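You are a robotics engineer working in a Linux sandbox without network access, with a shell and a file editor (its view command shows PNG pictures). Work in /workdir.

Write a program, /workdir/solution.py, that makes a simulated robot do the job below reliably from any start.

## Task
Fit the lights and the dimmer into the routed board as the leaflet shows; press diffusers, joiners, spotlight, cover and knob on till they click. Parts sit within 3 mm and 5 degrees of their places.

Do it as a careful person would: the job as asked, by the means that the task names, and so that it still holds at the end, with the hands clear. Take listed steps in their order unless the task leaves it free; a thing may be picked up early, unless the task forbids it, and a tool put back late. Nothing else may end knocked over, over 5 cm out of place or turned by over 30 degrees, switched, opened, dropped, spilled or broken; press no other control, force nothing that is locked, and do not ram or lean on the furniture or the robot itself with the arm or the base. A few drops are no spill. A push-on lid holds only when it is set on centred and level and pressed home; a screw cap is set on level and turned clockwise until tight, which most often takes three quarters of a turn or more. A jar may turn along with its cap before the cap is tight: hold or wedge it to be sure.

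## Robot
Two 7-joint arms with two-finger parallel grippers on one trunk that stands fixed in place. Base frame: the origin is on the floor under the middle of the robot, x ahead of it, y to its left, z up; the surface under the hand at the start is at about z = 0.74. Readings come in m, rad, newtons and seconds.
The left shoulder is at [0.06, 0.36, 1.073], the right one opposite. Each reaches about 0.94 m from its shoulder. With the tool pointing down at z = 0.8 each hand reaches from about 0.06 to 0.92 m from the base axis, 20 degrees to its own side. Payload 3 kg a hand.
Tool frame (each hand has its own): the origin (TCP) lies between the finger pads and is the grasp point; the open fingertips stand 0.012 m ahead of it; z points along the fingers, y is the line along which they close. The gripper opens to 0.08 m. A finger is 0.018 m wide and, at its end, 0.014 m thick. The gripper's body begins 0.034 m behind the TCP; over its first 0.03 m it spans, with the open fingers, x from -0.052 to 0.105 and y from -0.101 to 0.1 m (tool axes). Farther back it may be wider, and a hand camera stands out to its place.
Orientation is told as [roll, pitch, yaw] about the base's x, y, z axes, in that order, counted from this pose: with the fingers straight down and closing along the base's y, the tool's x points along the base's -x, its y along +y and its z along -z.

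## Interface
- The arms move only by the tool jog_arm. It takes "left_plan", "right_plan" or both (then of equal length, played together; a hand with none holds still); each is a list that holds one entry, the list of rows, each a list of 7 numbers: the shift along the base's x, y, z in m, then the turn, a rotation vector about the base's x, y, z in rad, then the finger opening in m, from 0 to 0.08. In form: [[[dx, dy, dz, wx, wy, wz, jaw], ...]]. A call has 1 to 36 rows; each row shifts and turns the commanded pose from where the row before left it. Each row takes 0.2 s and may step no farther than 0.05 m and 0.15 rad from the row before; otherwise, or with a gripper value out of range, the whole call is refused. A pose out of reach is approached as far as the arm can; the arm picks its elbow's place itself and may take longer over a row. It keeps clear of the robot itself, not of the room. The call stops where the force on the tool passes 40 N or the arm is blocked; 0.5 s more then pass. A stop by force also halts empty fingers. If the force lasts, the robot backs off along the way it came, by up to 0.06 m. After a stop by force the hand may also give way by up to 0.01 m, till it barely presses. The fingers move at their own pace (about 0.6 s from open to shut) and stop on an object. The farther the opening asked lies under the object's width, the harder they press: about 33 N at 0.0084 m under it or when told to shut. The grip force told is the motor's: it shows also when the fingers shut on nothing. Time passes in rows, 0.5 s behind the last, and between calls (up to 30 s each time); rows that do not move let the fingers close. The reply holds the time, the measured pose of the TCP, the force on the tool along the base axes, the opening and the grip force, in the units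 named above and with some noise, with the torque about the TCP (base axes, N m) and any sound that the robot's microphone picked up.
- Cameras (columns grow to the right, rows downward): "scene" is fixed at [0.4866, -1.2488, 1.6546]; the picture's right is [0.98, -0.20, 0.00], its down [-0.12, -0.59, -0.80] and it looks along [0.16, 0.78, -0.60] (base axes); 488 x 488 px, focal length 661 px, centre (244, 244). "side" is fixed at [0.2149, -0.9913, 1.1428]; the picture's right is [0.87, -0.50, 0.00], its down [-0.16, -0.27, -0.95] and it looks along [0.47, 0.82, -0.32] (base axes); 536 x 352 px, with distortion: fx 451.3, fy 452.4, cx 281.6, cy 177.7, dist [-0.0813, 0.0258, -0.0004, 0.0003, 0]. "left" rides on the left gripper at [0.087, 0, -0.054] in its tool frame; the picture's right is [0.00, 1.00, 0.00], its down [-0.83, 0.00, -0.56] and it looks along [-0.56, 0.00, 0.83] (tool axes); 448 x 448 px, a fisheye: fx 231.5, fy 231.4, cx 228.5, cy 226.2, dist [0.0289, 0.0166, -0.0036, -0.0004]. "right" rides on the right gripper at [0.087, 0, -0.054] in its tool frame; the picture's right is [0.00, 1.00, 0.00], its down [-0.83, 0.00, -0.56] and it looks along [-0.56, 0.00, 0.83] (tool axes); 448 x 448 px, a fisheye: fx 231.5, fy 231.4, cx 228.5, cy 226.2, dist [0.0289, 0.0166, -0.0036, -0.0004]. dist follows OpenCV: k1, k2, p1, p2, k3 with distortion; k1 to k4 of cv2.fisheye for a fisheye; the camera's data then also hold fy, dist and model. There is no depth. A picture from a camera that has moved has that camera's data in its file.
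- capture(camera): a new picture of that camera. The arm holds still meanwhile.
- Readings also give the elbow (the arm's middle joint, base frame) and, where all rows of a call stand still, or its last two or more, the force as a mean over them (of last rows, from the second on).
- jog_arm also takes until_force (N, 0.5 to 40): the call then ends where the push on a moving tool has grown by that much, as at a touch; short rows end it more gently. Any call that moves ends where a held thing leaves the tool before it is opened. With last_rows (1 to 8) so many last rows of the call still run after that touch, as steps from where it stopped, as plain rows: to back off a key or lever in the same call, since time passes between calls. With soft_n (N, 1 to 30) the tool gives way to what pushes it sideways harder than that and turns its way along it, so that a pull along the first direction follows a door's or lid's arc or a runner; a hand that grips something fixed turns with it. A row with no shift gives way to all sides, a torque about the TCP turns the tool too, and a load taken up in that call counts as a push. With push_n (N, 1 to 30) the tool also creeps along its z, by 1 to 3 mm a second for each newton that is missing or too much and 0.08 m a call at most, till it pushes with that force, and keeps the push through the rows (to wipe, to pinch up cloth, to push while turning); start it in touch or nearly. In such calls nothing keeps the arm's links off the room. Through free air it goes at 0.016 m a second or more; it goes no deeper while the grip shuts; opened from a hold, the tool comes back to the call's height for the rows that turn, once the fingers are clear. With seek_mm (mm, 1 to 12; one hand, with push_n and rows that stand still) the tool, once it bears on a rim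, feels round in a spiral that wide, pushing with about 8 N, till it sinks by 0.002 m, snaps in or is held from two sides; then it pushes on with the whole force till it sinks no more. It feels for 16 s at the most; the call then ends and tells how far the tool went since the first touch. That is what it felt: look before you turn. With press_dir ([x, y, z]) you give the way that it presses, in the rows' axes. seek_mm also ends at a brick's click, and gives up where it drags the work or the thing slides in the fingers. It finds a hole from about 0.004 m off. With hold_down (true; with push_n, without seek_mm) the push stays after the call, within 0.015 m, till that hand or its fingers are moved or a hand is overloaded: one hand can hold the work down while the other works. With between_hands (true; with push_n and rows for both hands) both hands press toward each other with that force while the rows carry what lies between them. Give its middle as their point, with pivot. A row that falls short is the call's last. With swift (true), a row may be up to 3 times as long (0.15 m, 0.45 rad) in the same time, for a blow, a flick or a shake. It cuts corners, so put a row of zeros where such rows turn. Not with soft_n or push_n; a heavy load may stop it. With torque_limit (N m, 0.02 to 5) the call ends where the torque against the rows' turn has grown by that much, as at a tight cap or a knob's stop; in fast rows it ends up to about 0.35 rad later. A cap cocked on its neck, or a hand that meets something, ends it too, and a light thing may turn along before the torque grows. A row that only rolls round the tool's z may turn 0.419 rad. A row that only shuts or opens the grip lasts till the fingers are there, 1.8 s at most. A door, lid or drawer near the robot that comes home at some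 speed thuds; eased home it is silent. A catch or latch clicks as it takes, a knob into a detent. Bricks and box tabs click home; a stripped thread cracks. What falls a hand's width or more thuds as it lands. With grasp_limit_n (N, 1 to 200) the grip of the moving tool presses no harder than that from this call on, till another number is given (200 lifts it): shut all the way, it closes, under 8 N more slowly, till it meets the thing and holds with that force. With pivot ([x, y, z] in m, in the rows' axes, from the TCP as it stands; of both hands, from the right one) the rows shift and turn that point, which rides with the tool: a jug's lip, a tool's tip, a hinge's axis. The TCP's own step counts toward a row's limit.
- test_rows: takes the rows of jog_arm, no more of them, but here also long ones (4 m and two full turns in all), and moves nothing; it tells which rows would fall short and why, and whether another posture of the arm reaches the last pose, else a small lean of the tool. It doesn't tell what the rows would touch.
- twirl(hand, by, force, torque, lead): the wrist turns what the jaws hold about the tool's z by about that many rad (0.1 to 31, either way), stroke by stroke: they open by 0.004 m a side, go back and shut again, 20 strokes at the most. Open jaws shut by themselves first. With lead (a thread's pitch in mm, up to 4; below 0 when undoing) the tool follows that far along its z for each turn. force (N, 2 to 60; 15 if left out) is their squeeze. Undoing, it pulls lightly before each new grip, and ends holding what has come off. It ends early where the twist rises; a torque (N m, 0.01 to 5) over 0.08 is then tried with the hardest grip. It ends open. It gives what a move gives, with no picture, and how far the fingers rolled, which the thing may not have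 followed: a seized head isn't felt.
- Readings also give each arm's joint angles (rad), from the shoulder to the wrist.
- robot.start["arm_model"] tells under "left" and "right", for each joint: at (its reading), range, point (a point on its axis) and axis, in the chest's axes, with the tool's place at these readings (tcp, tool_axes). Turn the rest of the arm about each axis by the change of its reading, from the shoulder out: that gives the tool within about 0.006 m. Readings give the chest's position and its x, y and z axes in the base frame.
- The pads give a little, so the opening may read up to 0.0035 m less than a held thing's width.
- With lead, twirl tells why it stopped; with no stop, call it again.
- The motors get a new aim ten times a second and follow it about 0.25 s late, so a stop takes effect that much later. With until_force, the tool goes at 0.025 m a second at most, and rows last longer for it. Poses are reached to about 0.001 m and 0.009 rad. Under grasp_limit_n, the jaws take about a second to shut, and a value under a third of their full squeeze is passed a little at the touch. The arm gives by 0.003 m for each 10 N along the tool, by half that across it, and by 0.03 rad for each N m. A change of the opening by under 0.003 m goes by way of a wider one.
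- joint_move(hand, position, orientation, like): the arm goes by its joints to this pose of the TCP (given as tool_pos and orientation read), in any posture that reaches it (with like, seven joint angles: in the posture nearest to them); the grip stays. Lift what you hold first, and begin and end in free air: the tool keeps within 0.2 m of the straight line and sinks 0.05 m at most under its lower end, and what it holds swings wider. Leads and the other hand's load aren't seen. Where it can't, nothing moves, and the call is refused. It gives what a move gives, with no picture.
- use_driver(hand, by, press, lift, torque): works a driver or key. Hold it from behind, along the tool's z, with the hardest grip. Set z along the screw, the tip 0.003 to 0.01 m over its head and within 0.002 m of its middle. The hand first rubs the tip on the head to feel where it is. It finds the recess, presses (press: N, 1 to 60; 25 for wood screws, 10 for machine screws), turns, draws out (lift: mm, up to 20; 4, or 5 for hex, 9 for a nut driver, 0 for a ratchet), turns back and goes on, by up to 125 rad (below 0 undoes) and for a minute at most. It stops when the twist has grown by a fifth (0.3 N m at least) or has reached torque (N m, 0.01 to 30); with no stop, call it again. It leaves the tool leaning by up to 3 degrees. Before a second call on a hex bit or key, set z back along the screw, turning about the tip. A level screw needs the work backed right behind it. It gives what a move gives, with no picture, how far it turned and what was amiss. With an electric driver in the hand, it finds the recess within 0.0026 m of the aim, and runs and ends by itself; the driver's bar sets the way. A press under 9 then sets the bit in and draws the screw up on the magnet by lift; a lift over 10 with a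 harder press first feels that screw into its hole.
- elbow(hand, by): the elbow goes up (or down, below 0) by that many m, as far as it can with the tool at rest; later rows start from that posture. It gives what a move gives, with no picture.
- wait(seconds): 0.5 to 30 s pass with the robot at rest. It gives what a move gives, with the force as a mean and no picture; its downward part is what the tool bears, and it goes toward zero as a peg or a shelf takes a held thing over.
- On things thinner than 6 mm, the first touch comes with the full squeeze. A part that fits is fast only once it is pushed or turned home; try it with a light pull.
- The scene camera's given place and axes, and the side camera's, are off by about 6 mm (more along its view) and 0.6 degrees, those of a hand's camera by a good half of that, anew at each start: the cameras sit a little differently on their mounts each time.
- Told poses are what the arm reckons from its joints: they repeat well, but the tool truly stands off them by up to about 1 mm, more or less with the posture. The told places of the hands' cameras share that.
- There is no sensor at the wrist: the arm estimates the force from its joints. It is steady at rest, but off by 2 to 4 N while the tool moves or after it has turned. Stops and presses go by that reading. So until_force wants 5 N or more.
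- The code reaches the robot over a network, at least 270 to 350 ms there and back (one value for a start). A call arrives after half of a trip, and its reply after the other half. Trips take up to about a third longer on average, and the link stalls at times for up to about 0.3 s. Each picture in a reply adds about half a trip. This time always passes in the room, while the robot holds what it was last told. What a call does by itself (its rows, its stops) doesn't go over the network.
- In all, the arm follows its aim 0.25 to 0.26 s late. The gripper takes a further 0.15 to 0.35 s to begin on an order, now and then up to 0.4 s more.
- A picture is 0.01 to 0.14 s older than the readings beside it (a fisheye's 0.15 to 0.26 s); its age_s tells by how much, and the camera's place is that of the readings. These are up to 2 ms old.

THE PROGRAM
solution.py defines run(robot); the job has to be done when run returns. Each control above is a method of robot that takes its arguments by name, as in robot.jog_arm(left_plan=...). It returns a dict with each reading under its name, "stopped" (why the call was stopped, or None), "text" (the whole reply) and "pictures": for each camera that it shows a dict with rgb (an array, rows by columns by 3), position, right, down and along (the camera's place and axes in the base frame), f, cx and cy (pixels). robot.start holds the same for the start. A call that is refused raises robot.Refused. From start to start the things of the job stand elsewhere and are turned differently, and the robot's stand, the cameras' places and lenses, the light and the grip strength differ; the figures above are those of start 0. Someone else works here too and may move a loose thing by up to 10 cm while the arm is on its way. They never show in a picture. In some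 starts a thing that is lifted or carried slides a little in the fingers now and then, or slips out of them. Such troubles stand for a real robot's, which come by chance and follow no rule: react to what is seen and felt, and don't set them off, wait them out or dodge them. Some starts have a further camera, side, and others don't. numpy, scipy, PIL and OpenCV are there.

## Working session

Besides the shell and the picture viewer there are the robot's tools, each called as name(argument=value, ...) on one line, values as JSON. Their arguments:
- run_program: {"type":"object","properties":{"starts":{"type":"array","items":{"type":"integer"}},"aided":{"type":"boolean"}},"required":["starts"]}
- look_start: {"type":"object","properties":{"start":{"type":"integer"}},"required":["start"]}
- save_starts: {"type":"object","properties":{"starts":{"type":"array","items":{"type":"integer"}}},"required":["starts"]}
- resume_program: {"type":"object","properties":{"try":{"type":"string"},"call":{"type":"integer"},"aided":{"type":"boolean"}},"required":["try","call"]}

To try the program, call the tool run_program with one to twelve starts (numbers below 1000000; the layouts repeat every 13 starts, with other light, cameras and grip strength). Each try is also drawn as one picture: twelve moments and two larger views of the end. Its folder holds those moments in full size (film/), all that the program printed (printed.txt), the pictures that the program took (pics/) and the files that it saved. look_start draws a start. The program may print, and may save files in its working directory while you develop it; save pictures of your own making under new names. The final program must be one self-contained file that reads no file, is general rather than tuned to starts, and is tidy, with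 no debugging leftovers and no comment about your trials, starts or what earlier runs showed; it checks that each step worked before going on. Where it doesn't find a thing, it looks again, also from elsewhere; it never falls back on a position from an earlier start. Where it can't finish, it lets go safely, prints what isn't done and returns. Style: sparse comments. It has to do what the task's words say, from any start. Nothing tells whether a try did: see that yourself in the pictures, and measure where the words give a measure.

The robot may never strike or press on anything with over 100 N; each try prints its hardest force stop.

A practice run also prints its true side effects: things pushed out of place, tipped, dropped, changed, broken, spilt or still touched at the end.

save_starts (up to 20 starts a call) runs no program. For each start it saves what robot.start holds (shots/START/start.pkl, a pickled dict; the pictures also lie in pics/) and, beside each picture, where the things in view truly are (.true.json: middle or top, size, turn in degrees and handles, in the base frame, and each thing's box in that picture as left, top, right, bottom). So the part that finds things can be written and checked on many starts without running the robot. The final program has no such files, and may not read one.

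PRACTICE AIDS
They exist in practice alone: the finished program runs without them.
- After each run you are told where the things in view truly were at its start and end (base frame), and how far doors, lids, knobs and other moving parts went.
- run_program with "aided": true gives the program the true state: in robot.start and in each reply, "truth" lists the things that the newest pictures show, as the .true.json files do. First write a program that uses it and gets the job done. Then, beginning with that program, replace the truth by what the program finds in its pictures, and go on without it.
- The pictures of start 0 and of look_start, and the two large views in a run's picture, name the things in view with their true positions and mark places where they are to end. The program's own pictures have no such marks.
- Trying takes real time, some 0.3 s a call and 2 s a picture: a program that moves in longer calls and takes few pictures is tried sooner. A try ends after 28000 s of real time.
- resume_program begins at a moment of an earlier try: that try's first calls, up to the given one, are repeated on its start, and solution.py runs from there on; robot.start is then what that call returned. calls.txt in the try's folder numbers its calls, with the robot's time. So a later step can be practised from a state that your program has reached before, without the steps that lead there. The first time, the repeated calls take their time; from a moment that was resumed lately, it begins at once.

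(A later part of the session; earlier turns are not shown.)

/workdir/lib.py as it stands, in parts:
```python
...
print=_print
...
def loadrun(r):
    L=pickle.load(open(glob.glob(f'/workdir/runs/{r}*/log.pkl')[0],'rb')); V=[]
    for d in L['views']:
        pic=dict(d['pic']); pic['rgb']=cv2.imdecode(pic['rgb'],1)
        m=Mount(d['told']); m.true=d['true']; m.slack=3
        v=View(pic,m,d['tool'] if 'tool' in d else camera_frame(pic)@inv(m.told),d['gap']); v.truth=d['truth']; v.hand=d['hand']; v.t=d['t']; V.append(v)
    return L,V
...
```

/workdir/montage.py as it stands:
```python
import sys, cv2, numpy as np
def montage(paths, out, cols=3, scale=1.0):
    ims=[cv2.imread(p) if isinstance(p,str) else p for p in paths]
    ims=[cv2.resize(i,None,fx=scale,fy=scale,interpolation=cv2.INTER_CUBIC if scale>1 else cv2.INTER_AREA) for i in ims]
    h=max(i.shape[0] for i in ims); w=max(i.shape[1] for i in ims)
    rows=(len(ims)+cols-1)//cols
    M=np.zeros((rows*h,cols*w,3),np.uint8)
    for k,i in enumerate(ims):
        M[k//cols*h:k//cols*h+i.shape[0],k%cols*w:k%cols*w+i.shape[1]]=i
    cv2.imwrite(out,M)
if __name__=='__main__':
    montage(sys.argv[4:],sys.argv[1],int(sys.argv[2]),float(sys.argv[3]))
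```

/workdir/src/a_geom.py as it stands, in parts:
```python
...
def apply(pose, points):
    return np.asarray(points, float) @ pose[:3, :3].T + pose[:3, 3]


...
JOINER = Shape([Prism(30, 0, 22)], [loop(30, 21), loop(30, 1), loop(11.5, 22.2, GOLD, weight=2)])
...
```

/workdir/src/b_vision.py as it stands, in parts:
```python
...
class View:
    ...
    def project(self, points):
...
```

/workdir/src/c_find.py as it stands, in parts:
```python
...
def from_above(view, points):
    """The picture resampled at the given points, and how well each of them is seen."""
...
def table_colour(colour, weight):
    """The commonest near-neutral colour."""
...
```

```bash
cd /workdir; sed -n 112,126p runs/024_start60/log.txt; cat > /tmp/a.py <<'E'
from lib import *
L,V=loadrun('024_start60')
ims=[]
for k in (51,52,53,57+1-1,62,67,68,69,70,71):
    im=V[k].rgb[:,:,::-1].astype(np.uint8).copy(); p=V[k].project(np.array([0.77,-0.504,0.762])); cv2.circle(im,tuple(p.astype(int).tolist()),3,(0,255,0),1); cv2.putText(im,str(k),(5,30),0,1,(0,255,255),2); ims.append(im)
montage(ims,'v/a.png',4,1)
for d in L['lost']:
    if d['views'][0] in (68,77,86,151):
        vs=[V[i] for i in d['views']]
        for v,m in zip(vs,d['masks']): v.masks={3:cv2.imdecode(m,0)}
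        inner = apply(d['pose'], 0.4 * JOINER.middle + 0.6 * JOINER.skin)
        for v in vs:
            c,w=from_above(v,inner[None]); t=table_colour(v.rgb+4,v.open)
            print(d['views'][0],np.median(c[w>0],0) if (w>0).any() else None,t,(w>0).sum(),np.median(np.log(c/t)[w>0],0))
E
cp /tmp/a.py a_.py; python a_.py; rm a_.py
```

```text
 408.6   v48 hand same 0.16 [ 0.8 -0.  -0.3  0.   0.1 -0. ] slid 0.72 [-0.1 -0.  -4.   0.   0.4 -0. ] truth d [ 1.  -0.1  3.9] tilt 0/0
 408.6   v48 board board q 0.90 seen 0.18 at [0.6727, -0.0525, 0.7399] yaw 86.7 truth d [ 0.7  0.5 -0.1] tilt 0/0
 410.4     over off [-0.2  0.6 17.   0.1 -0.2 -0. ] Fz 0.0 [-1.3  1.3 -0.4] gap 0.0283
 411.6     over off [ 0.6  0.  15.8  0.1 -0.2 -0. ] Fz 0.0 [ 1.6 -0.6 -0.3] gap 0.0283
 412.9     over off [-0.3 -0.1 11.6  0.1  0.5 -0. ] Fz 0.0 [-0.6  1.2  0. ] gap 0.0283
 414.5     sink 0.0012 off [ 0.1 -0.3  0.2  0.2 -0.1  0. ] Fz -1.1 [-1.   1.  -1.1] gap 0.0283
 416.4    [right]  ['heard: snap'] [0.607, 0.08, 0.783] F [-2.9 -1.9  6. ]
 416.4     press off [-0.   0.   0.8  0.1 -0.2 -0. ] Fz 6.0 [-2.9 -1.9  6. ] gap 0.0283
 419.2 == stand up joiner R c3.3 lean 40 (0.913 -0.464 h-50)>- strain 1.00 0.00
 427.2   v49 confirm dimmer cover q 0.00 seen 0.00 at [0.8124, -0.4225, 0.7402] yaw -1.3 truth d [ 0.4 -0.5  0.7] tilt 0/0
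 427.2   v49 confirm joiner q 0.58 seen 1.00 at [0.9122, -0.4636, 0.74] yaw -0.0 truth d [0.2 0.4 0. ] tilt 0/0
 432.3   v50 gripped joiner q 0.45 seen 0.75 at [0.9116, -0.464, 0.7399] yaw -0.0 truth d [-0.4 -0.  -0.1] tilt 0/0
 436.7   v51 hand same 0.60 [-0.  -0.  -0.1  0.  -0.   0. ] slid 0.78 [-3.7 -0.1 -5.2  0.   5.2  0. ] truth d [0.5 1.1 0.2] tilt 0/0
 447.6   v52 board board q 0.96 seen 0.51 at [0.6719, -0.0528, 0.7398] yaw 86.6 truth d [-0.1  0.2 -0.2] tilt 0/0
 454.0      blob joiner [0.814, -0.378] sup 0.50 ev 7 True
68 [64.82 65.18 64.54] [129. 135. 139.] 60 [-0.69 -0.73 -0.77]
68 [24.85 23.81 23.53] [135. 140. 145.] 60 [-1.69 -1.77 -1.82]
68 [60.51 60.79 58.18] [141. 146. 151.] 60 [-0.85 -0.88 -0.95]
68 [25.7  25.26 25.37] [137. 142. 147.] 60 [-1.67 -1.73 -1.76]
77 [64.46 64.9  65.31] [132. 137. 142.] 60 [-0.72 -0.75 -0.78]
77 [25.47 24.66 24.68] [138. 144. 148.] 60 [-1.69 -1.76 -1.79]
77 [59.17 59.52 55.45] [137. 142. 146.] 60 [-0.84 -0.87 -0.97]
77 [23.4  23.2  23.09] [129. 134. 139.] 60 [-1.71 -1.75 -1.8 ]
86 [62.19 62.11 61.25] [131. 136. 141.] 60 [-0.74 -0.78 -0.83]
86 [23.13 22.68 22.2 ] [129. 134. 138.] 60 [-1.72 -1.78 -1.83]
86 [59.03 59.38 53.1 ] [139. 144. 148.] 60 [-0.86 -0.89 -1.03]
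86 [23.98 23.51 23.03] [129. 135. 139.] 60 [-1.68 -1.75 -1.8 ]
151 [69.79 69.89 69.95] [143. 149. 154.] 60 [-0.72 -0.76 -0.79]
151 [37.19 36.99 37.01] [135. 140. 145.] 60 [-1.29 -1.33 -1.37]
151 [63.91 64.3  59.1 ] [148. 153. 158.] 60 [-0.84 -0.87 -0.98]
151 [25.59 24.67 24.96] [123. 127. 131.] 60 [-1.57 -1.64 -1.66]
```

View /workdir/v/a.png

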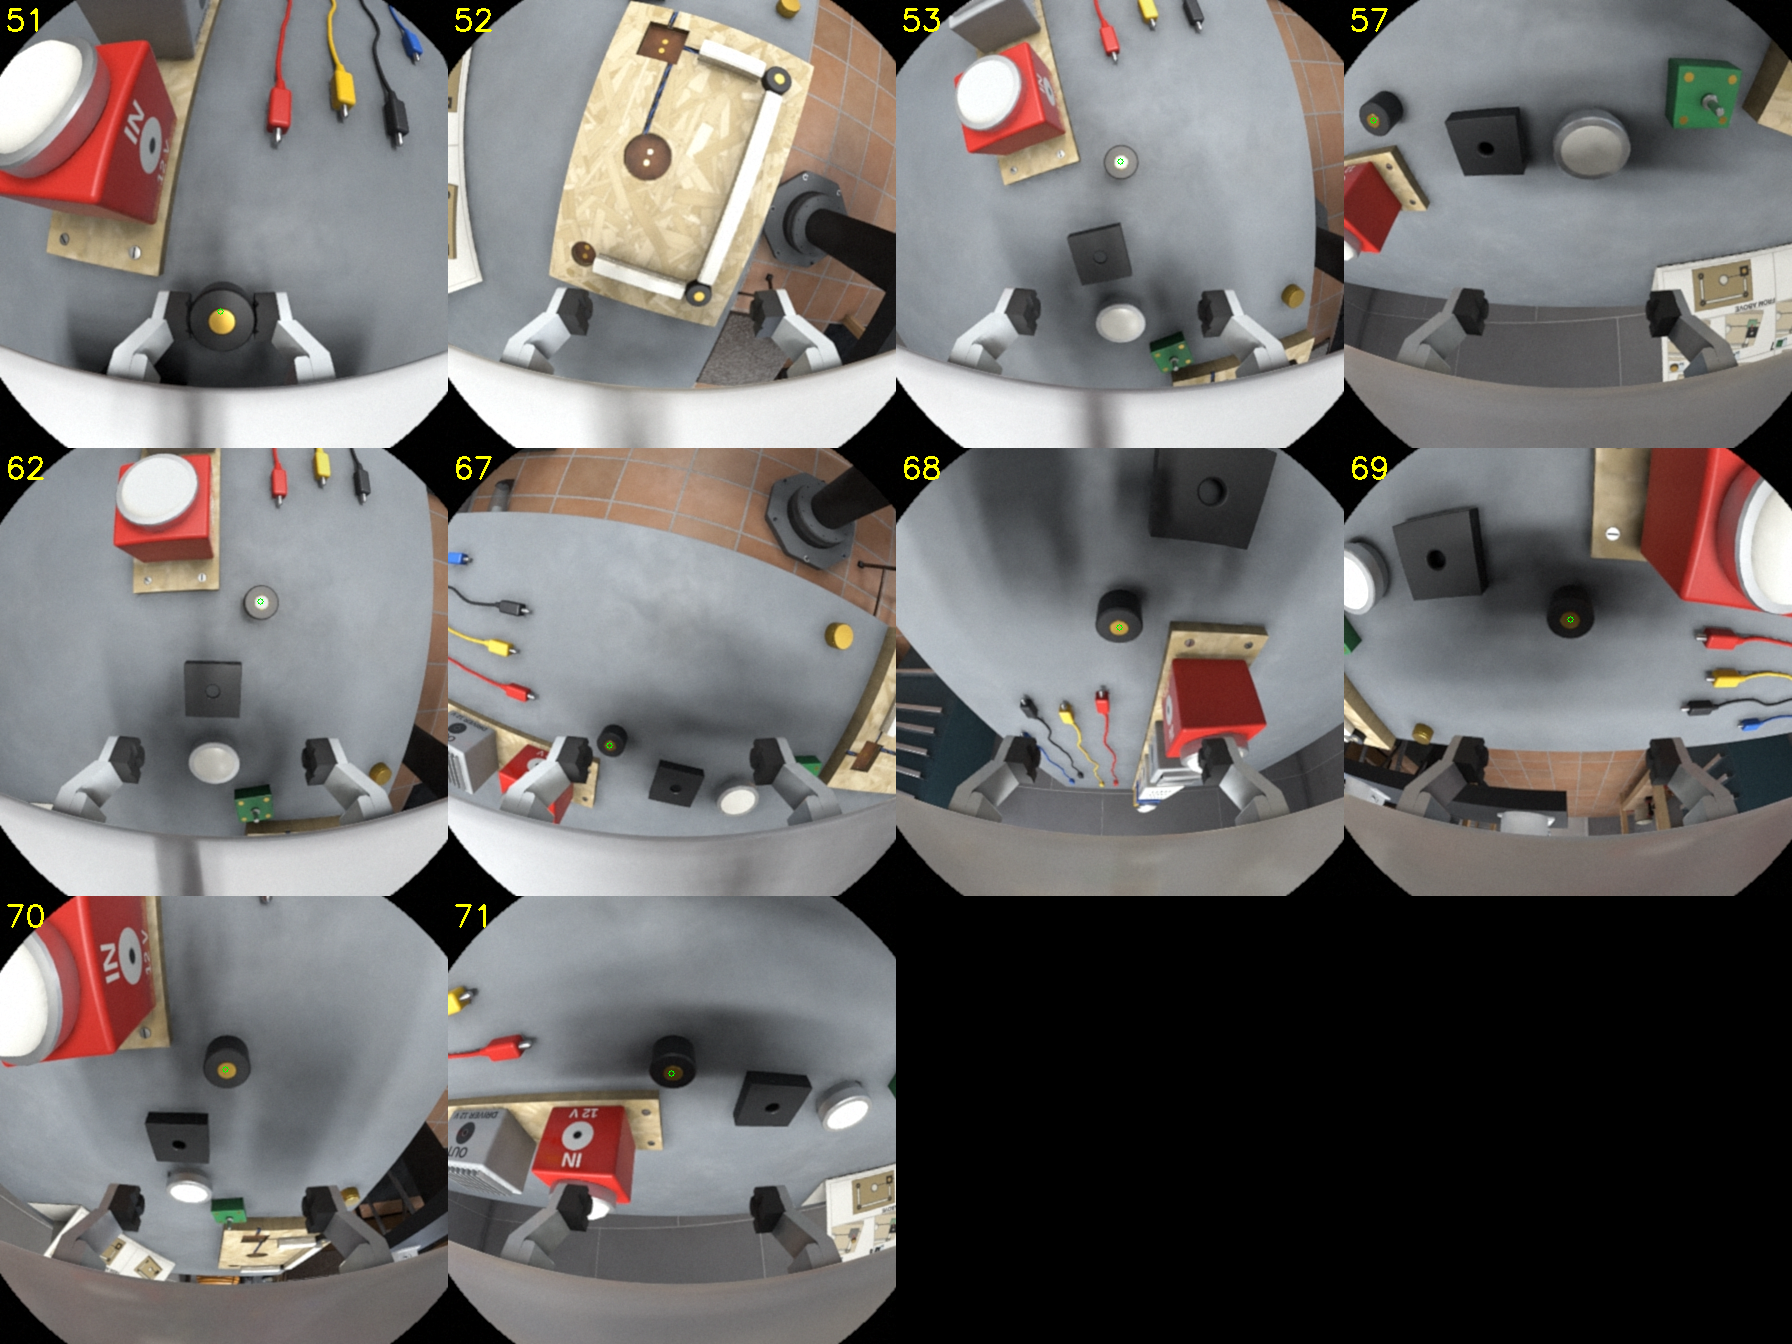

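```bash
cd /workdir; grep -n -B4 -A6 "wait\|joint_move" runs/023_start60/calls.txt | head -80; grep -c wait runs/024_start60/calls.txt; grep "fell" runs/024_start60/log.txt; sed -n 300,335p src/d_plan.py
```

```text
0
    needed = tools[..., 2, 3] + rise
    tools[..., 2, 3] += rise.clip(0)
    strain = reach.strain(tools)
    cost = 0.3 * strain ** 2 + 30 * (strain - 0.9).clip(0) + 30 * (lowest + rise - TABLE - 0.06).clip(0) * (rise > 0) + abs(pulls)
    if load is not None:
        cost += 0.5 * ~terrain.table[MAP.index(tools[..., :3, 3] - [0.04, 0, 0])]
    jump = abs(pulls[:, None] - pulls) / 0.01
    jump = np.where(jump < 2.5, 0.03 * jump ** 2, np.inf)
    total, back = np.where(pulls == 0, 0, np.inf), []
    for row in cost[1:]:
        back.append((total + jump).argmin(1))
        total = (total + jump).min(1) + row
    picks = [4]
    for previous in back[::-1]:
        picks.insert(0, previous[picks[0]])
    steps = np.arange(len(shares))
    path, needed = tools[steps, picks], needed[steps, picks]
    ridge = np.minimum(np.maximum.accumulate(needed), np.maximum.accumulate(needed[::-1])[::-1])
    path[:, 2, 3] = np.maximum(line[:, 2, 3], maximum_filter1d(ridge, 9))
    return [path[0], *path[:-1:2], path[-1], path[-1], goal]


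# ---------------------------------------------------------------- the state of the table, and what to do next

SEARCHES = 3
RIMS = [(flat(0, -0.0815, 0), 0.057), (flat(0, 0.0949, 0, np.pi), 0.0302),
        (flat(0.1524, 0, 0, np.pi / 2), 0.0352), (flat(-0.1524, 0.012, 0, -np.pi / 2), 0.0352)]


class Scene:
    def __init__(self, reaches):
        self.reaches, self.parts, self.board = reaches, make_parts(), None
        self.fixed = np.full(MAP.size, TABLE, np.float32)
        self.table = np.ones(MAP.size, bool)

    def add_leaflet(self, foot):
```

```bash
cd /workdir; grep -n capture runs/023_start60/calls.txt | sed -n '141,150p'; sed -n '405,440p' runs/023_start60/calls.txt | tr '\n' ';'; cat > solution.py <<'E'
def run(robot):
    print(robot.start["text"][-900:], robot.start["stopped"])
    r = robot.wait(seconds=0.5)
    print(r["text"][-400:])
E
```

```text
389:389 1055.0 s capture
391:391 1064.5 s capture
394:394 1069.6 s capture
396:396 1076.6 s capture
405:405 1093.7 s capture
408:408 1099.1 s capture
412:412 1109.7 s capture
414:414 1112.7 s capture
416:416 1124.2 s capture
419:419 1133.8 s capture
405 1093.7 s capture;406 1096.7 s jog_arm;407 1098.8 s jog_arm;408 1099.1 s capture;409 1104.2 s jog_arm;410 1105.7 s jog_arm;411 1109.4 s jog_arm;412 1109.7 s capture;413 1112.4 s jog_arm;414 1112.7 s capture;415 1123.8 s jog_arm;416 1124.2 s capture;417 1132.5 s jog_arm;418 1133.5 s jog_arm;419 1133.8 s capture;420 1138.3 s jog_arm;421 1138.7 s capture;422 1143.1 s jog_arm;423 1143.5 s capture;424 1152.7 s jog_arm;425 1160.2 s jog_arm;426 1160.5 s capture;427 1163.6 s jog_arm;428 1165.5 s jog_arm;429 1165.8 s capture;430 1168.3 s jog_arm;431 1168.8 s capture;432 1170.2 s jog_arm;433 1171.4 s jog_arm;434 1172.7 s jog_arm;435 1174.3 s jog_arm;436 1179.0 s jog_arm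;437 1180.8 s jog_arm;438 1182.2 s jog_arm;439 1183.3 s jog_arm;440 1185.3 s jog_arm;
```

resume_program(try="023_start60", call=412)

```text
start 60: the program ran to its end; ended at 1111 s after 1 calls; force stops 1, the hardest at 40 N; side effects: none; picture: runs/025_start60/film.png
truly, at the start (base frame, m): routed board middle [0.756, -0.052, 0.752], turned 86.0 degrees; long light bar middle [0.788, 0.158, 0.748], turned 2.0 degrees; medium light bar middle [0.928, 0.304, 0.748], turned 93.0 degrees; short light bar middle [0.67, 0.402, 0.748], turned -166.0 degrees; dimmer module middle [0.765, -0.273, 0.759], turned 99.0 degrees; long diffuser middle [0.76, 0.217, 0.748], turned 6.0 degrees; medium diffuser middle [0.731, 0.337, 0.748], turned -175.0 degrees; short diffuser middle [0.63, 0.344, 0.748], turned 173.0 degrees; round joiner middle [0.67, -0.421, 0.751], turned -88.0 degrees; round joiner middle [0.912, -0.464, 0.751], turned 1.0 degrees; round joiner middle [0.738, -0.421, 0.751], turned 150.0 degrees; round spotlight middle [0.812, -0.344, 0.751], turned 3.0 degrees; dimmer cover middle [0.812, -0.422, 0.747], turned -91.0 degrees; dimmer knob middle [0.594, -0.3, 0.749], turned -129.0 degrees
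truly, at the end (base frame, m): routed board middle [0.671, -0.052, 0.752], turned 86.0 degrees; long light bar middle [0.602, -0.048, 0.762], turned 86.0 degrees; medium light bar middle [0.679, 0.072, 0.762], turned -4.0 degrees; short light bar middle [0.646, -0.176, 0.762], turned 176.0 degrees; dimmer module middle [0.765, -0.273, 0.759], turned 99.0 degrees; long diffuser middle [0.602, -0.048, 0.773], turned -94.0 degrees; medium diffuser middle [0.679, 0.072, 0.773], turned 176.0 degrees; short diffuser middle [0.646, -0.176, 0.773], turned 176.0 degrees; round joiner middle [0.594, -0.173, 0.765], turned -61.0 degrees; round joiner middle [0.749, 0.068, 0.765], turned 43.0 degrees; round joiner middle [0.609, 0.077, 0.765], turned -169.0 degrees; round spotlight middle [0.714, -0.089, 0.775], turned 27.0 degrees; dimmer cover middle [0.812, -0.422, 0.747], turned -91.0 degrees; dimmer knob middle [0.594, -0.3, 0.749], turned -129.0 degrees; light panel leaflet middle [1.072, -0.001, 0.873], turned -76.0 degrees
taken None
t_force: [0.8, -0.9, -0.4]
right_mean force: [0.52, -0.69, -0.5]
right_torque: [0.29, -0.01, 0.13]
right_finger_gap: 0.0801
right_gripper_force: 0.1
right_joint angles: [1.194, 0.609, -0.641, 1.798, 0.005, 0.784, -1.705]
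right_elbow: [0.193, -0.1599, 1.2938]
chest position: [0.0001, 0.0002, 1.0731]
chest axes: [[1.0, 0.0, 0.0], [0.0, 1.0, 0.0], [0.0, 0.0, 1.0]]
stops so far: 1, the hardest at 40 N
```

resume_program(try="023_start60", call=385)

```text
start 60: the program ran to its end; ended at 1048 s after 1 calls; force stops 1, the hardest at 40 N; side effects: none; picture: runs/026_start60/film.png
truly, at the start (base frame, m): routed board middle [0.756, -0.052, 0.752], turned 86.0 degrees; long light bar middle [0.788, 0.158, 0.748], turned 2.0 degrees; medium light bar middle [0.928, 0.304, 0.748], turned 93.0 degrees; short light bar middle [0.67, 0.402, 0.748], turned -166.0 degrees; dimmer module middle [0.765, -0.273, 0.759], turned 99.0 degrees; long diffuser middle [0.76, 0.217, 0.748], turned 6.0 degrees; medium diffuser middle [0.731, 0.337, 0.748], turned -175.0 degrees; short diffuser middle [0.63, 0.344, 0.748], turned 173.0 degrees; round joiner middle [0.67, -0.421, 0.751], turned -88.0 degrees; round joiner middle [0.912, -0.464, 0.751], turned 1.0 degrees; round joiner middle [0.738, -0.421, 0.751], turned 150.0 degrees; round spotlight middle [0.812, -0.344, 0.751], turned 3.0 degrees; dimmer cover middle [0.812, -0.422, 0.747], turned -91.0 degrees; dimmer knob middle [0.594, -0.3, 0.749], turned -129.0 degrees
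truly, at the end (base frame, m): routed board middle [0.671, -0.052, 0.752], turned 86.0 degrees; long light bar middle [0.602, -0.048, 0.762], turned 86.0 degrees; medium light bar middle [0.679, 0.072, 0.762], turned -4.0 degrees; short light bar middle [0.646, -0.176, 0.762], turned 176.0 degrees; dimmer module middle [0.765, -0.273, 0.759], turned 99.0 degrees; long diffuser middle [0.602, -0.048, 0.773], turned -94.0 degrees; medium diffuser middle [0.679, 0.072, 0.773], turned 176.0 degrees; short diffuser middle [0.646, -0.176, 0.773], turned 176.0 degrees; round joiner middle [0.594, -0.173, 0.765], turned -61.0 degrees; round joiner middle [0.866, -0.429, 0.751], turned 1.0 degrees; round joiner middle [0.609, 0.077, 0.765], turned -169.0 degrees; round spotlight middle [0.812, -0.344, 0.751], turned 3.0 degrees; dimmer cover middle [0.812, -0.422, 0.747], turned -91.0 degrees; dimmer knob middle [0.594, -0.3, 0.749], turned -129.0 degrees; red plug middle [0.75, -0.625, 0.747], turned 90.0 degrees; yellow plug middle [0.704, -0.655, 0.747], turned 90.0 degrees
taken None
_force: [-10.1, -2.0, 2.0]
right_mean force: [-10.12, -1.9, 2.06]
right_torque: [-0.53, -0.2, 0.47]
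right_finger_gap: 0.0801
right_gripper_force: 0.1
right_joint angles: [0.056, 1.028, -0.218, 1.077, 0.208, 1.061, -3.04]
right_elbow: [0.373, -0.3599, 1.1668]
chest position: [0.0001, 0.0002, 1.0731]
chest axes: [[1.0, 0.0, 0.0], [0.0, 1.0, 0.0], [0.0, 0.0, 1.0]]
stops so far: 1, the hardest at 40 N
```

```bash
cd /workdir; sed -n '1,412p' runs/023_start60/calls.txt | awk '{printf "%s:%s%s ", $1, $2, substr($4,1,1)}'
```

```text
1:3.8j 2:6.3j 3:6.6c 4:11.2j 5:11.6c 6:16.1j 7:16.4c 8:20.8j 9:21.2c 10:25.4j 11:25.8c 12:29.1j 13:29.5c 14:36.4j 15:40.0j 16:40.4c 17:45.0j 18:45.4c 19:49.9j 20:50.2c 21:54.7j 22:55.0c 23:59.3j 24:59.6c 25:63.1j 26:63.4c 27:78.2j 28:78.5c 29:84.0j 30:84.3c 31:87.3j 32:88.8j 33:91.7j 34:93.8j 35:94.1c 36:100.0j 37:107.0j 38:107.4c 39:110.2j 40:111.7j 41:112.0c 42:116.7j 43:117.0c 44:118.5j 45:119.7j 46:120.9j 47:122.6j 48:123.6j 49:125.5j 50:127.7j 51:130.2j 52:132.0j 53:133.6j 54:134.0c 55:141.2j 56:141.5c 57:143.7j 58:145.5j 59:146.9j 60:148.4j 61:155.0j 62:156.7j 63:163.6j 64:163.9c 65:169.8j 66:170.2c 67:179.0j 68:179.3c 69:183.8j 70:184.1c 71:188.6j 72:188.9c 73:197.2j 74:198.7j 75:199.0c 76:203.9j 77:204.2c 78:207.2j 79:208.7j 80:209.0c 81:214.3j 82:214.6c 83:216.1j 84:217.3j 85:218.6j 86:220.2j 87:221.3j 88:223.3j 89:225.5j 90:228.0j 91:229.8j 92:231.8j 93:232.2c 94:238.8j 95:239.2c 96:242.0j 97:243.6j 98:244.0c 99:251.2j 100:251.5c 101:253.0j 102:254.2j 103:255.4j 104:257.0j 105:258.1j 106:260.1j 107:262.4j 108:264.8j 109:266.6j 110:268.1j 111:268.4c 112:275.7j 113:276.0c 114:278.9j 115:280.3j 116:280.6c 117:285.7j 118:286.1c 119:287.5j 120:288.7j 121:289.9j 122:291.6j 123:293.4j 124:299.1j 125:299.5c 126:302.5j 127:304.0j 128:304.3c 129:308.9j 130:309.2c 131:310.7j 132:311.9j 133:313.1j 134:314.8j 135:316.2j 136:317.2j 137:319.3j 138:326.0j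 139:326.3c 140:329.1j 141:330.6j 142:330.9c 143:337.7j 144:338.1c 145:339.5j 146:340.7j 147:342.0j 148:343.6j 149:348.4j 150:353.0j 151:354.2j 152:354.6c 153:356.0j 154:357.3j 155:358.5j 156:360.2j 157:361.7j 158:362.8j 159:364.8j 160:373.3j 161:377.8j 162:378.1c 163:381.1j 164:383.1j 165:383.4c 166:387.8j 167:388.2c 168:389.6j 169:390.8j 170:392.1j 171:393.7j 172:395.5j 173:396.6j 174:398.4j 175:405.0j 176:405.4c 177:408.2j 178:410.2j 179:410.5c 180:417.2j 181:417.5c 182:418.9j 183:420.2j 184:421.4j 185:423.1j 186:424.9j 187:425.9j 188:427.2j 189:435.5j 190:435.9c 191:438.1j 192:439.9j 193:441.4j 194:445.1j 195:446.8j 196:453.6j 197:454.0c 198:459.7j 199:460.0c 200:465.3j 201:465.6c 202:474.1j 203:474.5c 204:482.4j 205:482.8c 206:486.0j 207:486.3c 208:490.8j 209:491.1c 210:497.0j 211:497.4c 212:501.6j 213:501.9c 214:504.8j 215:505.2c 216:510.2j 217:510.6c 218:516.5j 219:516.8c 220:526.5j 221:526.8c 222:535.1j 223:536.5j 224:537.0c 225:541.5j 226:541.8c 227:546.2j 228:546.6c 229:552.8j 230:553.1c 231:559.0j 232:559.3c 233:567.6j 234:569.0j 235:569.4c 236:573.9j 237:574.2c 238:578.7j 239:579.0c 240:585.2j 241:585.6c 242:593.9j 243:594.9j 244:595.3c 245:599.4j 246:599.7c 247:604.2j 248:604.5c 249:610.2j 250:610.5c 251:619.7j 252:620.1c 253:628.4j 254:630.0j 255:630.3c 256:634.8j 257:635.1c 258:639.7j 259:640.0c 260:646.0j 261:646.3c 262:654.6j 263:656.1j 264:656.4c 265:660.9j 266:661.2c 267:665.7j 268:666.0c 269:673.3j 270:673.6c 271:685.0j 272:685.4c 273:693.4j 274:693.8c 275:698.2j 276:698.5c 277:703.0j 278:703.4c 279:710.7j 280:711.1c 281:719.4j 282:720.9j 283:721.2c 284:725.7j 285:726.0c 286:730.5j 287:730.9c 288:737.2j 289:737.5c 290:745.4j 291:745.7c 292:753.8j 293:754.1c 294:758.6j 295:759.0c 296:763.5j 297:763.8c 298:769.7j 299:770.0c 300:777.1j 301:777.4c 302:785.7j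 303:786.8j 304:787.1c 305:791.6j 306:791.9c 307:796.4j 308:796.7c 309:806.7j 310:807.0c 311:809.8j 312:810.2c 313:818.5j 314:820.3j 315:820.7c 316:829.0j 317:830.1j 318:830.4c 319:835.0j 320:835.4c 321:842.1j 322:842.4c 323:845.3j 324:845.6c 325:850.5j 326:850.9c 327:855.4j 328:855.7c 329:860.8j 330:861.1c 331:869.2j 332:869.6c 333:874.1j 334:874.4c 335:878.9j 336:879.2c 337:888.8j 338:889.1c 339:895.5j 340:895.8c 341:899.1j 342:899.5c 343:903.9j 344:904.2c 345:908.7j 346:909.0c 347:914.1j 348:914.5c 349:922.6j 350:922.9c 351:927.3j 352:927.7c 353:932.1j 354:932.5c 355:941.2j 356:947.0j 357:947.3c 358:953.2j 359:958.3j 360:958.6c 361:970.2j 362:970.5c 363:978.9j 364:980.3j 365:980.6c 366:985.1j 367:985.4c 368:989.9j 369:990.2c 370:996.3j 371:996.6c 372:1004.9j 373:1006.3j 374:1006.7c 375:1011.1j 376:1011.5c 377:1015.9j 378:1016.3c 379:1024.8j 380:1025.1c 381:1035.8j 382:1038.1j 383:1038.4c 384:1046.3j 385:1046.7c 386:1049.9j 387:1050.2c 388:1054.7j 389:1055.0c 390:1064.1j 391:1064.5c 392:1067.3j 393:1069.2j 394:1069.6c 395:1076.3j 396:1076.6c 397:1078.0j 398:1079.3j 399:1080.5j 400:1082.1j 401:1083.9j 402:1084.9j 403:1087.4j 404:1093.3j 405:1093.7c 406:1096.7j 407:1098.8j 408:1099.1c 409:1104.2j 410:1105.7j 411:1109.4j 412:1109.7c 
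```

resume_program(try="023_start60", call=188)

```text
start 60: the program ran to its end; ended at 429 s after 1 calls; force stops 1, the hardest at 40 N; side effects: lp board is still touched; picture: runs/027_start60/film.png
truly, at the start (base frame, m): routed board middle [0.756, -0.052, 0.752], turned 86.0 degrees; long light bar middle [0.788, 0.158, 0.748], turned 2.0 degrees; medium light bar middle [0.928, 0.304, 0.748], turned 93.0 degrees; short light bar middle [0.67, 0.402, 0.748], turned -166.0 degrees; dimmer module middle [0.765, -0.273, 0.759], turned 99.0 degrees; long diffuser middle [0.76, 0.217, 0.748], turned 6.0 degrees; medium diffuser middle [0.731, 0.337, 0.748], turned -175.0 degrees; short diffuser middle [0.63, 0.344, 0.748], turned 173.0 degrees; round joiner middle [0.67, -0.421, 0.751], turned -88.0 degrees; round joiner middle [0.912, -0.464, 0.751], turned 1.0 degrees; round joiner middle [0.738, -0.421, 0.751], turned 150.0 degrees; round spotlight middle [0.812, -0.344, 0.751], turned 3.0 degrees; dimmer cover middle [0.812, -0.422, 0.747], turned -91.0 degrees; dimmer knob middle [0.594, -0.3, 0.749], turned -129.0 degrees
truly, at the end (base frame, m): routed board middle [0.671, -0.052, 0.752], turned 86.0 degrees; long light bar middle [0.602, -0.048, 0.762], turned 86.0 degrees; medium light bar middle [0.679, 0.072, 0.762], turned -4.0 degrees; short light bar middle [0.646, -0.176, 0.762], turned 176.0 degrees; dimmer module middle [0.765, -0.273, 0.759], turned 99.0 degrees; long diffuser middle [0.602, -0.048, 0.773], turned -94.0 degrees; medium diffuser middle [0.679, 0.072, 0.773], turned 176.0 degrees; short diffuser middle [0.646, -0.176, 0.773], turned 176.0 degrees; round joiner middle [0.594, -0.173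, 0.765], turned -61.0 degrees; round joiner middle [0.912, -0.464, 0.751], turned 1.0 degrees; round joiner middle [0.609, 0.077, 0.765], turned -169.0 degrees; round spotlight middle [0.812, -0.344, 0.751], turned 3.0 degrees; dimmer cover middle [0.812, -0.422, 0.747], turned -91.0 degrees; dimmer knob middle [0.594, -0.3, 0.749], turned -129.0 degrees
ft_ft_force: [1.0, 0.2, -1.5]
left_torque: [-0.09, -0.01, -0.18]
left_finger_gap: 0.0311
left_gripper_force: 0.0
left_joint angles: [-0.173, -0.201, -0.031, 2.491, -0.003, 0.852, -0.199]
left_elbow: [0.077, 0.3658, 1.3991]
right_tool_pos: [0.6052, 0.0799, 0.7777]
right_orientation: [0.0, 0.172, -0.841]
right_ft_force: [-1.5, 1.5, -0.2]
right_torque: [-0.28, -0.18, -0.23]
right_finger_gap: 0.0427
right_gripper_force: 0.1
right_joint angles: [0.618, 0.876, 0.038, 1.522, 0.204, 0.768, 1.335]
right_elbow: [0.2989, -0.1861, 1.2122]
right joints allow a turn about the tool's z of: [1.047, -5.585]
chest position: [0.0001, 0.0002, 1.0731]
chest axes: [[1.0, 0.0, 0.0], [0.0, 1.0, 0.0], [0.0, 0.0, 1.0]]
stops so far: 1, the hardest at 40 N
stopped in row 1 (right hand): the force on the tool passed its limit at 40 N (the readings are from after the stop); the commanded pose is now the measured one stopped in row 1 (right hand): the force on the tool passed its limit at 40 N (the readings are from after the stop); the commanded pose is now the measured one
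t_force: [-2.1, 1.3, -0.3]
right_mean force: [-1.81, 1.43, -0.35]
right_torque: [-0.29, -0.2, -0.25]
right_finger_gap: 0.0427
right_gripper_force: 0.1
right_joint angles: [0.618, 0.876, 0.04, 1.524, 0.204, 0.768, 1.335]
right_elbow: [0.2989, -0.1861, 1.2122]
chest position: [0.0001, 0.0002, 1.0731]
chest axes: [[1.0, 0.0, 0.0], [0.0, 1.0, 0.0], [0.0, 0.0, 1.0]]
stops so far: 1, the hardest at 40 N
```

```bash
cd /workdir; cat > solution.py <<'E'
def run(robot):
    show = lambda r: print([l for l in r["text"].splitlines() if l.startswith(("right_tool", "right_ft", "right_fing", "right_grip", "right_torque", "heard", "stop", "right_ori"))])
    show(robot.start)
    robot.capture(camera="right")
    for g in (0.032, 0.035, 0.038, 0.041, 0.044):
        show(robot.jog_arm(right_plan=[[[0,0,0,0,0,0,g]]*2]))
    robot.capture(camera="right")
E
```

```text
(no output)
```

resume_program(try="023_start60", call=187)

```text
start 60: the program ran to its end; ended at 434 s after 7 calls; force stops 0; side effects: none; picture: runs/028_start60/film.png
truly, at the start (base frame, m): routed board middle [0.756, -0.052, 0.752], turned 86.0 degrees; long light bar middle [0.788, 0.158, 0.748], turned 2.0 degrees; medium light bar middle [0.928, 0.304, 0.748], turned 93.0 degrees; short light bar middle [0.67, 0.402, 0.748], turned -166.0 degrees; dimmer module middle [0.765, -0.273, 0.759], turned 99.0 degrees; long diffuser middle [0.76, 0.217, 0.748], turned 6.0 degrees; medium diffuser middle [0.731, 0.337, 0.748], turned -175.0 degrees; short diffuser middle [0.63, 0.344, 0.748], turned 173.0 degrees; round joiner middle [0.67, -0.421, 0.751], turned -88.0 degrees; round joiner middle [0.912, -0.464, 0.751], turned 1.0 degrees; round joiner middle [0.738, -0.421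, 0.751], turned 150.0 degrees; round spotlight middle [0.812, -0.344, 0.751], turned 3.0 degrees; dimmer cover middle [0.812, -0.422, 0.747], turned -91.0 degrees; dimmer knob middle [0.594, -0.3, 0.749], turned -129.0 degrees
truly, at the end (base frame, m): routed board middle [0.671, -0.052, 0.752], turned 86.0 degrees; long light bar middle [0.602, -0.048, 0.762], turned 87.0 degrees; medium light bar middle [0.678, 0.072, 0.762], turned -4.0 degrees; short light bar middle [0.646, -0.177, 0.762], turned 176.0 degrees; dimmer module middle [0.765, -0.273, 0.759], turned 99.0 degrees; long diffuser middle [0.602, -0.048, 0.773], turned -94.0 degrees; medium diffuser middle [0.678, 0.072, 0.773], turned 176.0 degrees; short diffuser middle [0.646, -0.177, 0.773], turned 176.0 degrees; round joiner middle [0.593, -0.173, 0.765], turned -61.0 degrees; round joiner middle [0.912, -0.464, 0.751], turned 1.0 degrees; round joiner middle [0.609, 0.077, 0.765], turned -169.0 degrees; round spotlight middle [0.812, -0.344, 0.751], turned 3.0 degrees; dimmer cover middle [0.812, -0.422, 0.747], turned -91.0 degrees; dimmer knob middle [0.594, -0.3, 0.749], turned -129.0 degrees
['right_tool_pos: [0.6062, 0.0797, 0.7785]', 'right_orientation: [0.004, 0.172, -0.843]', 'right_ft_force: [1.9, -0.4, 2.1]', 'right_torque: [-0.1, -0.34, -0.08]', 'right_finger_gap: 0.0287', 'right_gripper_force: 21.4']
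['right_tool_pos: [0.6054, 0.0798, 0.778]', 'right_orientation: [0.0, 0.178, -0.843]', 'right_ft_force: [-2.0, 0.9, -1.3]', 'right_torque: [-0.31, -0.21, -0.2]', 'right_finger_gap: 0.0318', 'right_gripper_force: 0.1']
['right_tool_pos: [0.6054, 0.0798, 0.778]', 'right_orientation: [0.0, 0.178, -0.843]', 'right_ft_force: [-2.3, 1.0, -1.2]', 'right_torque: [-0.29, -0.26, -0.19]', 'right_finger_gap: 0.0347', 'right_gripper_force: 0.1']
['right_tool_pos: [0.6054, 0.0798, 0.778]', 'right_orientation: [0.0, 0.178, -0.843]', 'right_ft_force: [-2.7, 0.6, -0.8]', 'right_torque: [-0.25, -0.31, -0.19]', 'right_finger_gap: 0.0378', 'right_gripper_force: 0.1']
['right_tool_pos: [0.6054, 0.0798, 0.778]', 'right_orientation: [0.0, 0.178, -0.843]', 'right_ft_force: [-2.1, 0.6, -0.8]', 'right_torque: [-0.23, -0.24, -0.21]', 'right_finger_gap: 0.0409', 'right_gripper_force: 0.0']
['right_tool_pos: [0.6054, 0.0798, 0.7781]', 'right_orientation: [0.0, 0.178, -0.843]', 'right_ft_force: [-2.0, 0.6, -0.5]', 'right_torque: [-0.24, -0.24, -0.18]', 'right_finger_gap: 0.0437', 'right_gripper_force: 0.1']
```

```bash
cd /workdir; cat > solution.py <<'E'
def run(robot):
    show = lambda r: print([l for l in r["text"].splitlines() if l.startswith(("right_tool", "right_ft", "right_fing", "right_grip", "right_torque", "heard", "stop", "right_ori"))])
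    show(robot.jog_arm(right_plan=[[[0,0,0,0,0,0,0.043]]+[[0,0,0.015,0,0,0,0.043]]+[[0,0,0.0125,0,0,0,0.043]]*2]))
    robot.capture(camera="right")
E
```

```text
(no output)
```

resume_program(try="023_start60", call=187)

```text
start 60: the program ran to its end; ended at 428 s after 2 calls; force stops 1, the hardest at 40 N; side effects: lp board is still touched; picture: runs/029_start60/film.png
truly, at the start (base frame, m): routed board middle [0.756, -0.052, 0.752], turned 86.0 degrees; long light bar middle [0.788, 0.158, 0.748], turned 2.0 degrees; medium light bar middle [0.928, 0.304, 0.748], turned 93.0 degrees; short light bar middle [0.67, 0.402, 0.748], turned -166.0 degrees; dimmer module middle [0.765, -0.273, 0.759], turned 99.0 degrees; long diffuser middle [0.76, 0.217, 0.748], turned 6.0 degrees; medium diffuser middle [0.731, 0.337, 0.748], turned -175.0 degrees; short diffuser middle [0.63, 0.344, 0.748], turned 173.0 degrees; round joiner middle [0.67, -0.421, 0.751], turned -88.0 degrees; round joiner middle [0.912, -0.464, 0.751], turned 1.0 degrees; round joiner middle [0.738, -0.421, 0.751], turned 150.0 degrees; round spotlight middle [0.812, -0.344, 0.751], turned 3.0 degrees; dimmer cover middle [0.812, -0.422, 0.747], turned -91.0 degrees; dimmer knob middle [0.594, -0.3, 0.749], turned -129.0 degrees
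truly, at the end (base frame, m): routed board middle [0.671, -0.052, 0.752], turned 86.0 degrees; long light bar middle [0.602, -0.048, 0.762], turned 86.0 degrees; medium light bar middle [0.679, 0.072, 0.762], turned -4.0 degrees; short light bar middle [0.646, -0.176, 0.762], turned 176.0 degrees; dimmer module middle [0.765, -0.273, 0.759], turned 99.0 degrees; long diffuser middle [0.602, -0.048, 0.773], turned -94.0 degrees; medium diffuser middle [0.679, 0.072, 0.773], turned 176.0 degrees; short diffuser middle [0.646, -0.176, 0.773], turned 176.0 degrees; round joiner middle [0.594, -0.173, 0.765], turned -61.0 degrees; round joiner middle [0.912, -0.464, 0.751], turned 1.0 degrees; round joiner middle [0.609, 0.077, 0.765], turned -169.0 degrees; round spotlight middle [0.812, -0.344, 0.751], turned 3.0 degrees; dimmer cover middle [0.812, -0.422, 0.747], turned -91.0 degrees; dimmer knob middle [0.594, -0.3, 0.749], turned -129.0 degrees
['right_tool_pos: [0.6055, 0.0799, 0.7777]', 'right_orientation: [0.0, 0.173, -0.841]', 'right_ft_force: [-1.5, 1.5, -0.2]', 'right_torque: [-0.28, -0.18, -0.23]', 'right_finger_gap: 0.0427', 'right_gripper_force: 0.1', 'stops so far: 1, the hardest at 40 N', 'stopped in row 1 (right hand): the force on the tool passed its limit at 40 N (the readings are from after the stop); the commanded pose is now the measured one']
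```

```bash
cd /workdir; cat > solution.py <<'E'
def run(robot):
    show = lambda r: print([l for l in r["text"].splitlines() if l.startswith(("right_tool", "right_ft", "right_fing", "right_grip", "right_torque", "heard", "stop", "right_ori"))])
    show(robot.jog_arm(right_plan=[[[0,0,0,0,0,0,0.034]]+[[0,0,0.004,0,0,0,0.034]]+[[0,0,0.011,0,0,0,0.034]]+[[0,0,0.0125,0,0,0,0.043]]*2]))
    robot.capture(camera="right")
E
```

```text
(no output)
```

resume_program(try="023_start60", call=187)

```text
start 60: the program ran to its end; ended at 428 s after 2 calls; force stops 1, the hardest at 40 N; side effects: lp board is still touched; picture: runs/030_start60/film.png
truly, at the start (base frame, m): routed board middle [0.756, -0.052, 0.752], turned 86.0 degrees; long light bar middle [0.788, 0.158, 0.748], turned 2.0 degrees; medium light bar middle [0.928, 0.304, 0.748], turned 93.0 degrees; short light bar middle [0.67, 0.402, 0.748], turned -166.0 degrees; dimmer module middle [0.765, -0.273, 0.759], turned 99.0 degrees; long diffuser middle [0.76, 0.217, 0.748], turned 6.0 degrees; medium diffuser middle [0.731, 0.337, 0.748], turned -175.0 degrees; short diffuser middle [0.63, 0.344, 0.748], turned 173.0 degrees; round joiner middle [0.67, -0.421, 0.751], turned -88.0 degrees; round joiner middle [0.912, -0.464, 0.751], turned 1.0 degrees; round joiner middle [0.738, -0.421, 0.751], turned 150.0 degrees; round spotlight middle [0.812, -0.344, 0.751], turned 3.0 degrees; dimmer cover middle [0.812, -0.422, 0.747], turned -91.0 degrees; dimmer knob middle [0.594, -0.3, 0.749], turned -129.0 degrees
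truly, at the end (base frame, m): routed board middle [0.671, -0.052, 0.752], turned 86.0 degrees; long light bar middle [0.602, -0.048, 0.762], turned 86.0 degrees; medium light bar middle [0.679, 0.072, 0.762], turned -4.0 degrees; short light bar middle [0.646, -0.176, 0.762], turned 176.0 degrees; dimmer module middle [0.765, -0.273, 0.759], turned 99.0 degrees; long diffuser middle [0.602, -0.048, 0.773], turned -94.0 degrees; medium diffuser middle [0.679, 0.072, 0.773], turned 176.0 degrees; short diffuser middle [0.646, -0.176, 0.773], turned 176.0 degrees; round joiner middle [0.594, -0.173, 0.765], turned -61.0 degrees; round joiner middle [0.912, -0.464, 0.751], turned 1.0 degrees; round joiner middle [0.609, 0.077, 0.765], turned -169.0 degrees; round spotlight middle [0.812, -0.344, 0.751], turned 3.0 degrees; dimmer cover middle [0.812, -0.422, 0.747], turned -91.0 degrees; dimmer knob middle [0.594, -0.3, 0.749], turned -129.0 degrees
['right_tool_pos: [0.6055, 0.08, 0.7777]', 'right_orientation: [0.0, 0.173, -0.841]', 'right_ft_force: [-2.2, 1.8, 0.6]', 'right_torque: [-0.27, -0.17, -0.24]', 'right_finger_gap: 0.0339', 'right_gripper_force: 0.1', 'stops so far: 1, the hardest at 40 N', 'stopped in row 1 (right hand): the force on the tool passed its limit at 40 N (the readings are from after the stop); the commanded pose is now the measured one']
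```

```bash
cd /workdir; cat > solution.py <<'E'
def run(robot):
    show = lambda r: print([l for l in r["text"].splitlines() if l.startswith(("right_tool", "right_ft", "right_fing", "right_grip", "right_torque", "heard", "stop", "right_ori"))])
    show(robot.jog_arm(right_plan=[[[0,0,0.0008,0,0,0,0]]]))
    show(robot.jog_arm(right_plan=[[[0,0,0,0,0,0,0.043]]+[[0,0,0.015,0,0,0,0.043]]+[[0,0,0.0125,0,0,0,0.043]]*2]))
    robot.capture(camera="right")
E
```

```text
(no output)
```

resume_program(try="023_start60", call=187)

```text
start 60: the program ran to its end; ended at 430 s after 3 calls; force stops 0; side effects: none; picture: runs/031_start60/film.png
truly, at the start (base frame, m): routed board middle [0.756, -0.052, 0.752], turned 86.0 degrees; long light bar middle [0.788, 0.158, 0.748], turned 2.0 degrees; medium light bar middle [0.928, 0.304, 0.748], turned 93.0 degrees; short light bar middle [0.67, 0.402, 0.748], turned -166.0 degrees; dimmer module middle [0.765, -0.273, 0.759], turned 99.0 degrees; long diffuser middle [0.76, 0.217, 0.748], turned 6.0 degrees; medium diffuser middle [0.731, 0.337, 0.748], turned -175.0 degrees; short diffuser middle [0.63, 0.344, 0.748], turned 173.0 degrees; round joiner middle [0.67, -0.421, 0.751], turned -88.0 degrees; round joiner middle [0.912, -0.464, 0.751], turned 1.0 degrees; round joiner middle [0.738, -0.421, 0.751], turned 150.0 degrees; round spotlight middle [0.812, -0.344, 0.751], turned 3.0 degrees; dimmer cover middle [0.812, -0.422, 0.747], turned -91.0 degrees; dimmer knob middle [0.594, -0.3, 0.749], turned -129.0 degrees
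truly, at the end (base frame, m): routed board middle [0.671, -0.052, 0.752], turned 86.0 degrees; long light bar middle [0.602, -0.048, 0.762], turned 87.0 degrees; medium light bar middle [0.678, 0.072, 0.762], turned -4.0 degrees; short light bar middle [0.646, -0.177, 0.762], turned 176.0 degrees; dimmer module middle [0.765, -0.273, 0.759], turned 99.0 degrees; long diffuser middle [0.602, -0.048, 0.773], turned -94.0 degrees; medium diffuser middle [0.678, 0.072, 0.773], turned 176.0 degrees; short diffuser middle [0.646, -0.177, 0.773], turned 176.0 degrees; round joiner middle [0.593, -0.173, 0.765], turned -61.0 degrees; round joiner middle [0.912, -0.464, 0.751], turned 1.0 degrees; round joiner middle [0.609, 0.077, 0.765], turned -169.0 degrees; round spotlight middle [0.812, -0.344, 0.751], turned 3.0 degrees; dimmer cover middle [0.812, -0.422, 0.747], turned -91.0 degrees; dimmer knob middle [0.594, -0.3, 0.749], turned -129.0 degrees
['right_tool_pos: [0.6061, 0.0797, 0.7785]', 'right_orientation: [0.004, 0.172, -0.843]', 'right_ft_force: [2.5, 0.2, -0.2]', 'right_torque: [-0.08, -0.36, -0.05]', 'right_finger_gap: 0.0287', 'right_gripper_force: 21.2']
['right_tool_pos: [0.6054, 0.08, 0.8183]', 'right_orientation: [0.0, 0.178, -0.843]', 'right_ft_force: [-1.2, 1.1, -1.8]', 'right_torque: [-0.03, -0.11, -0.22]', 'right_finger_gap: 0.0427', 'right_gripper_force: 0.1']
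```

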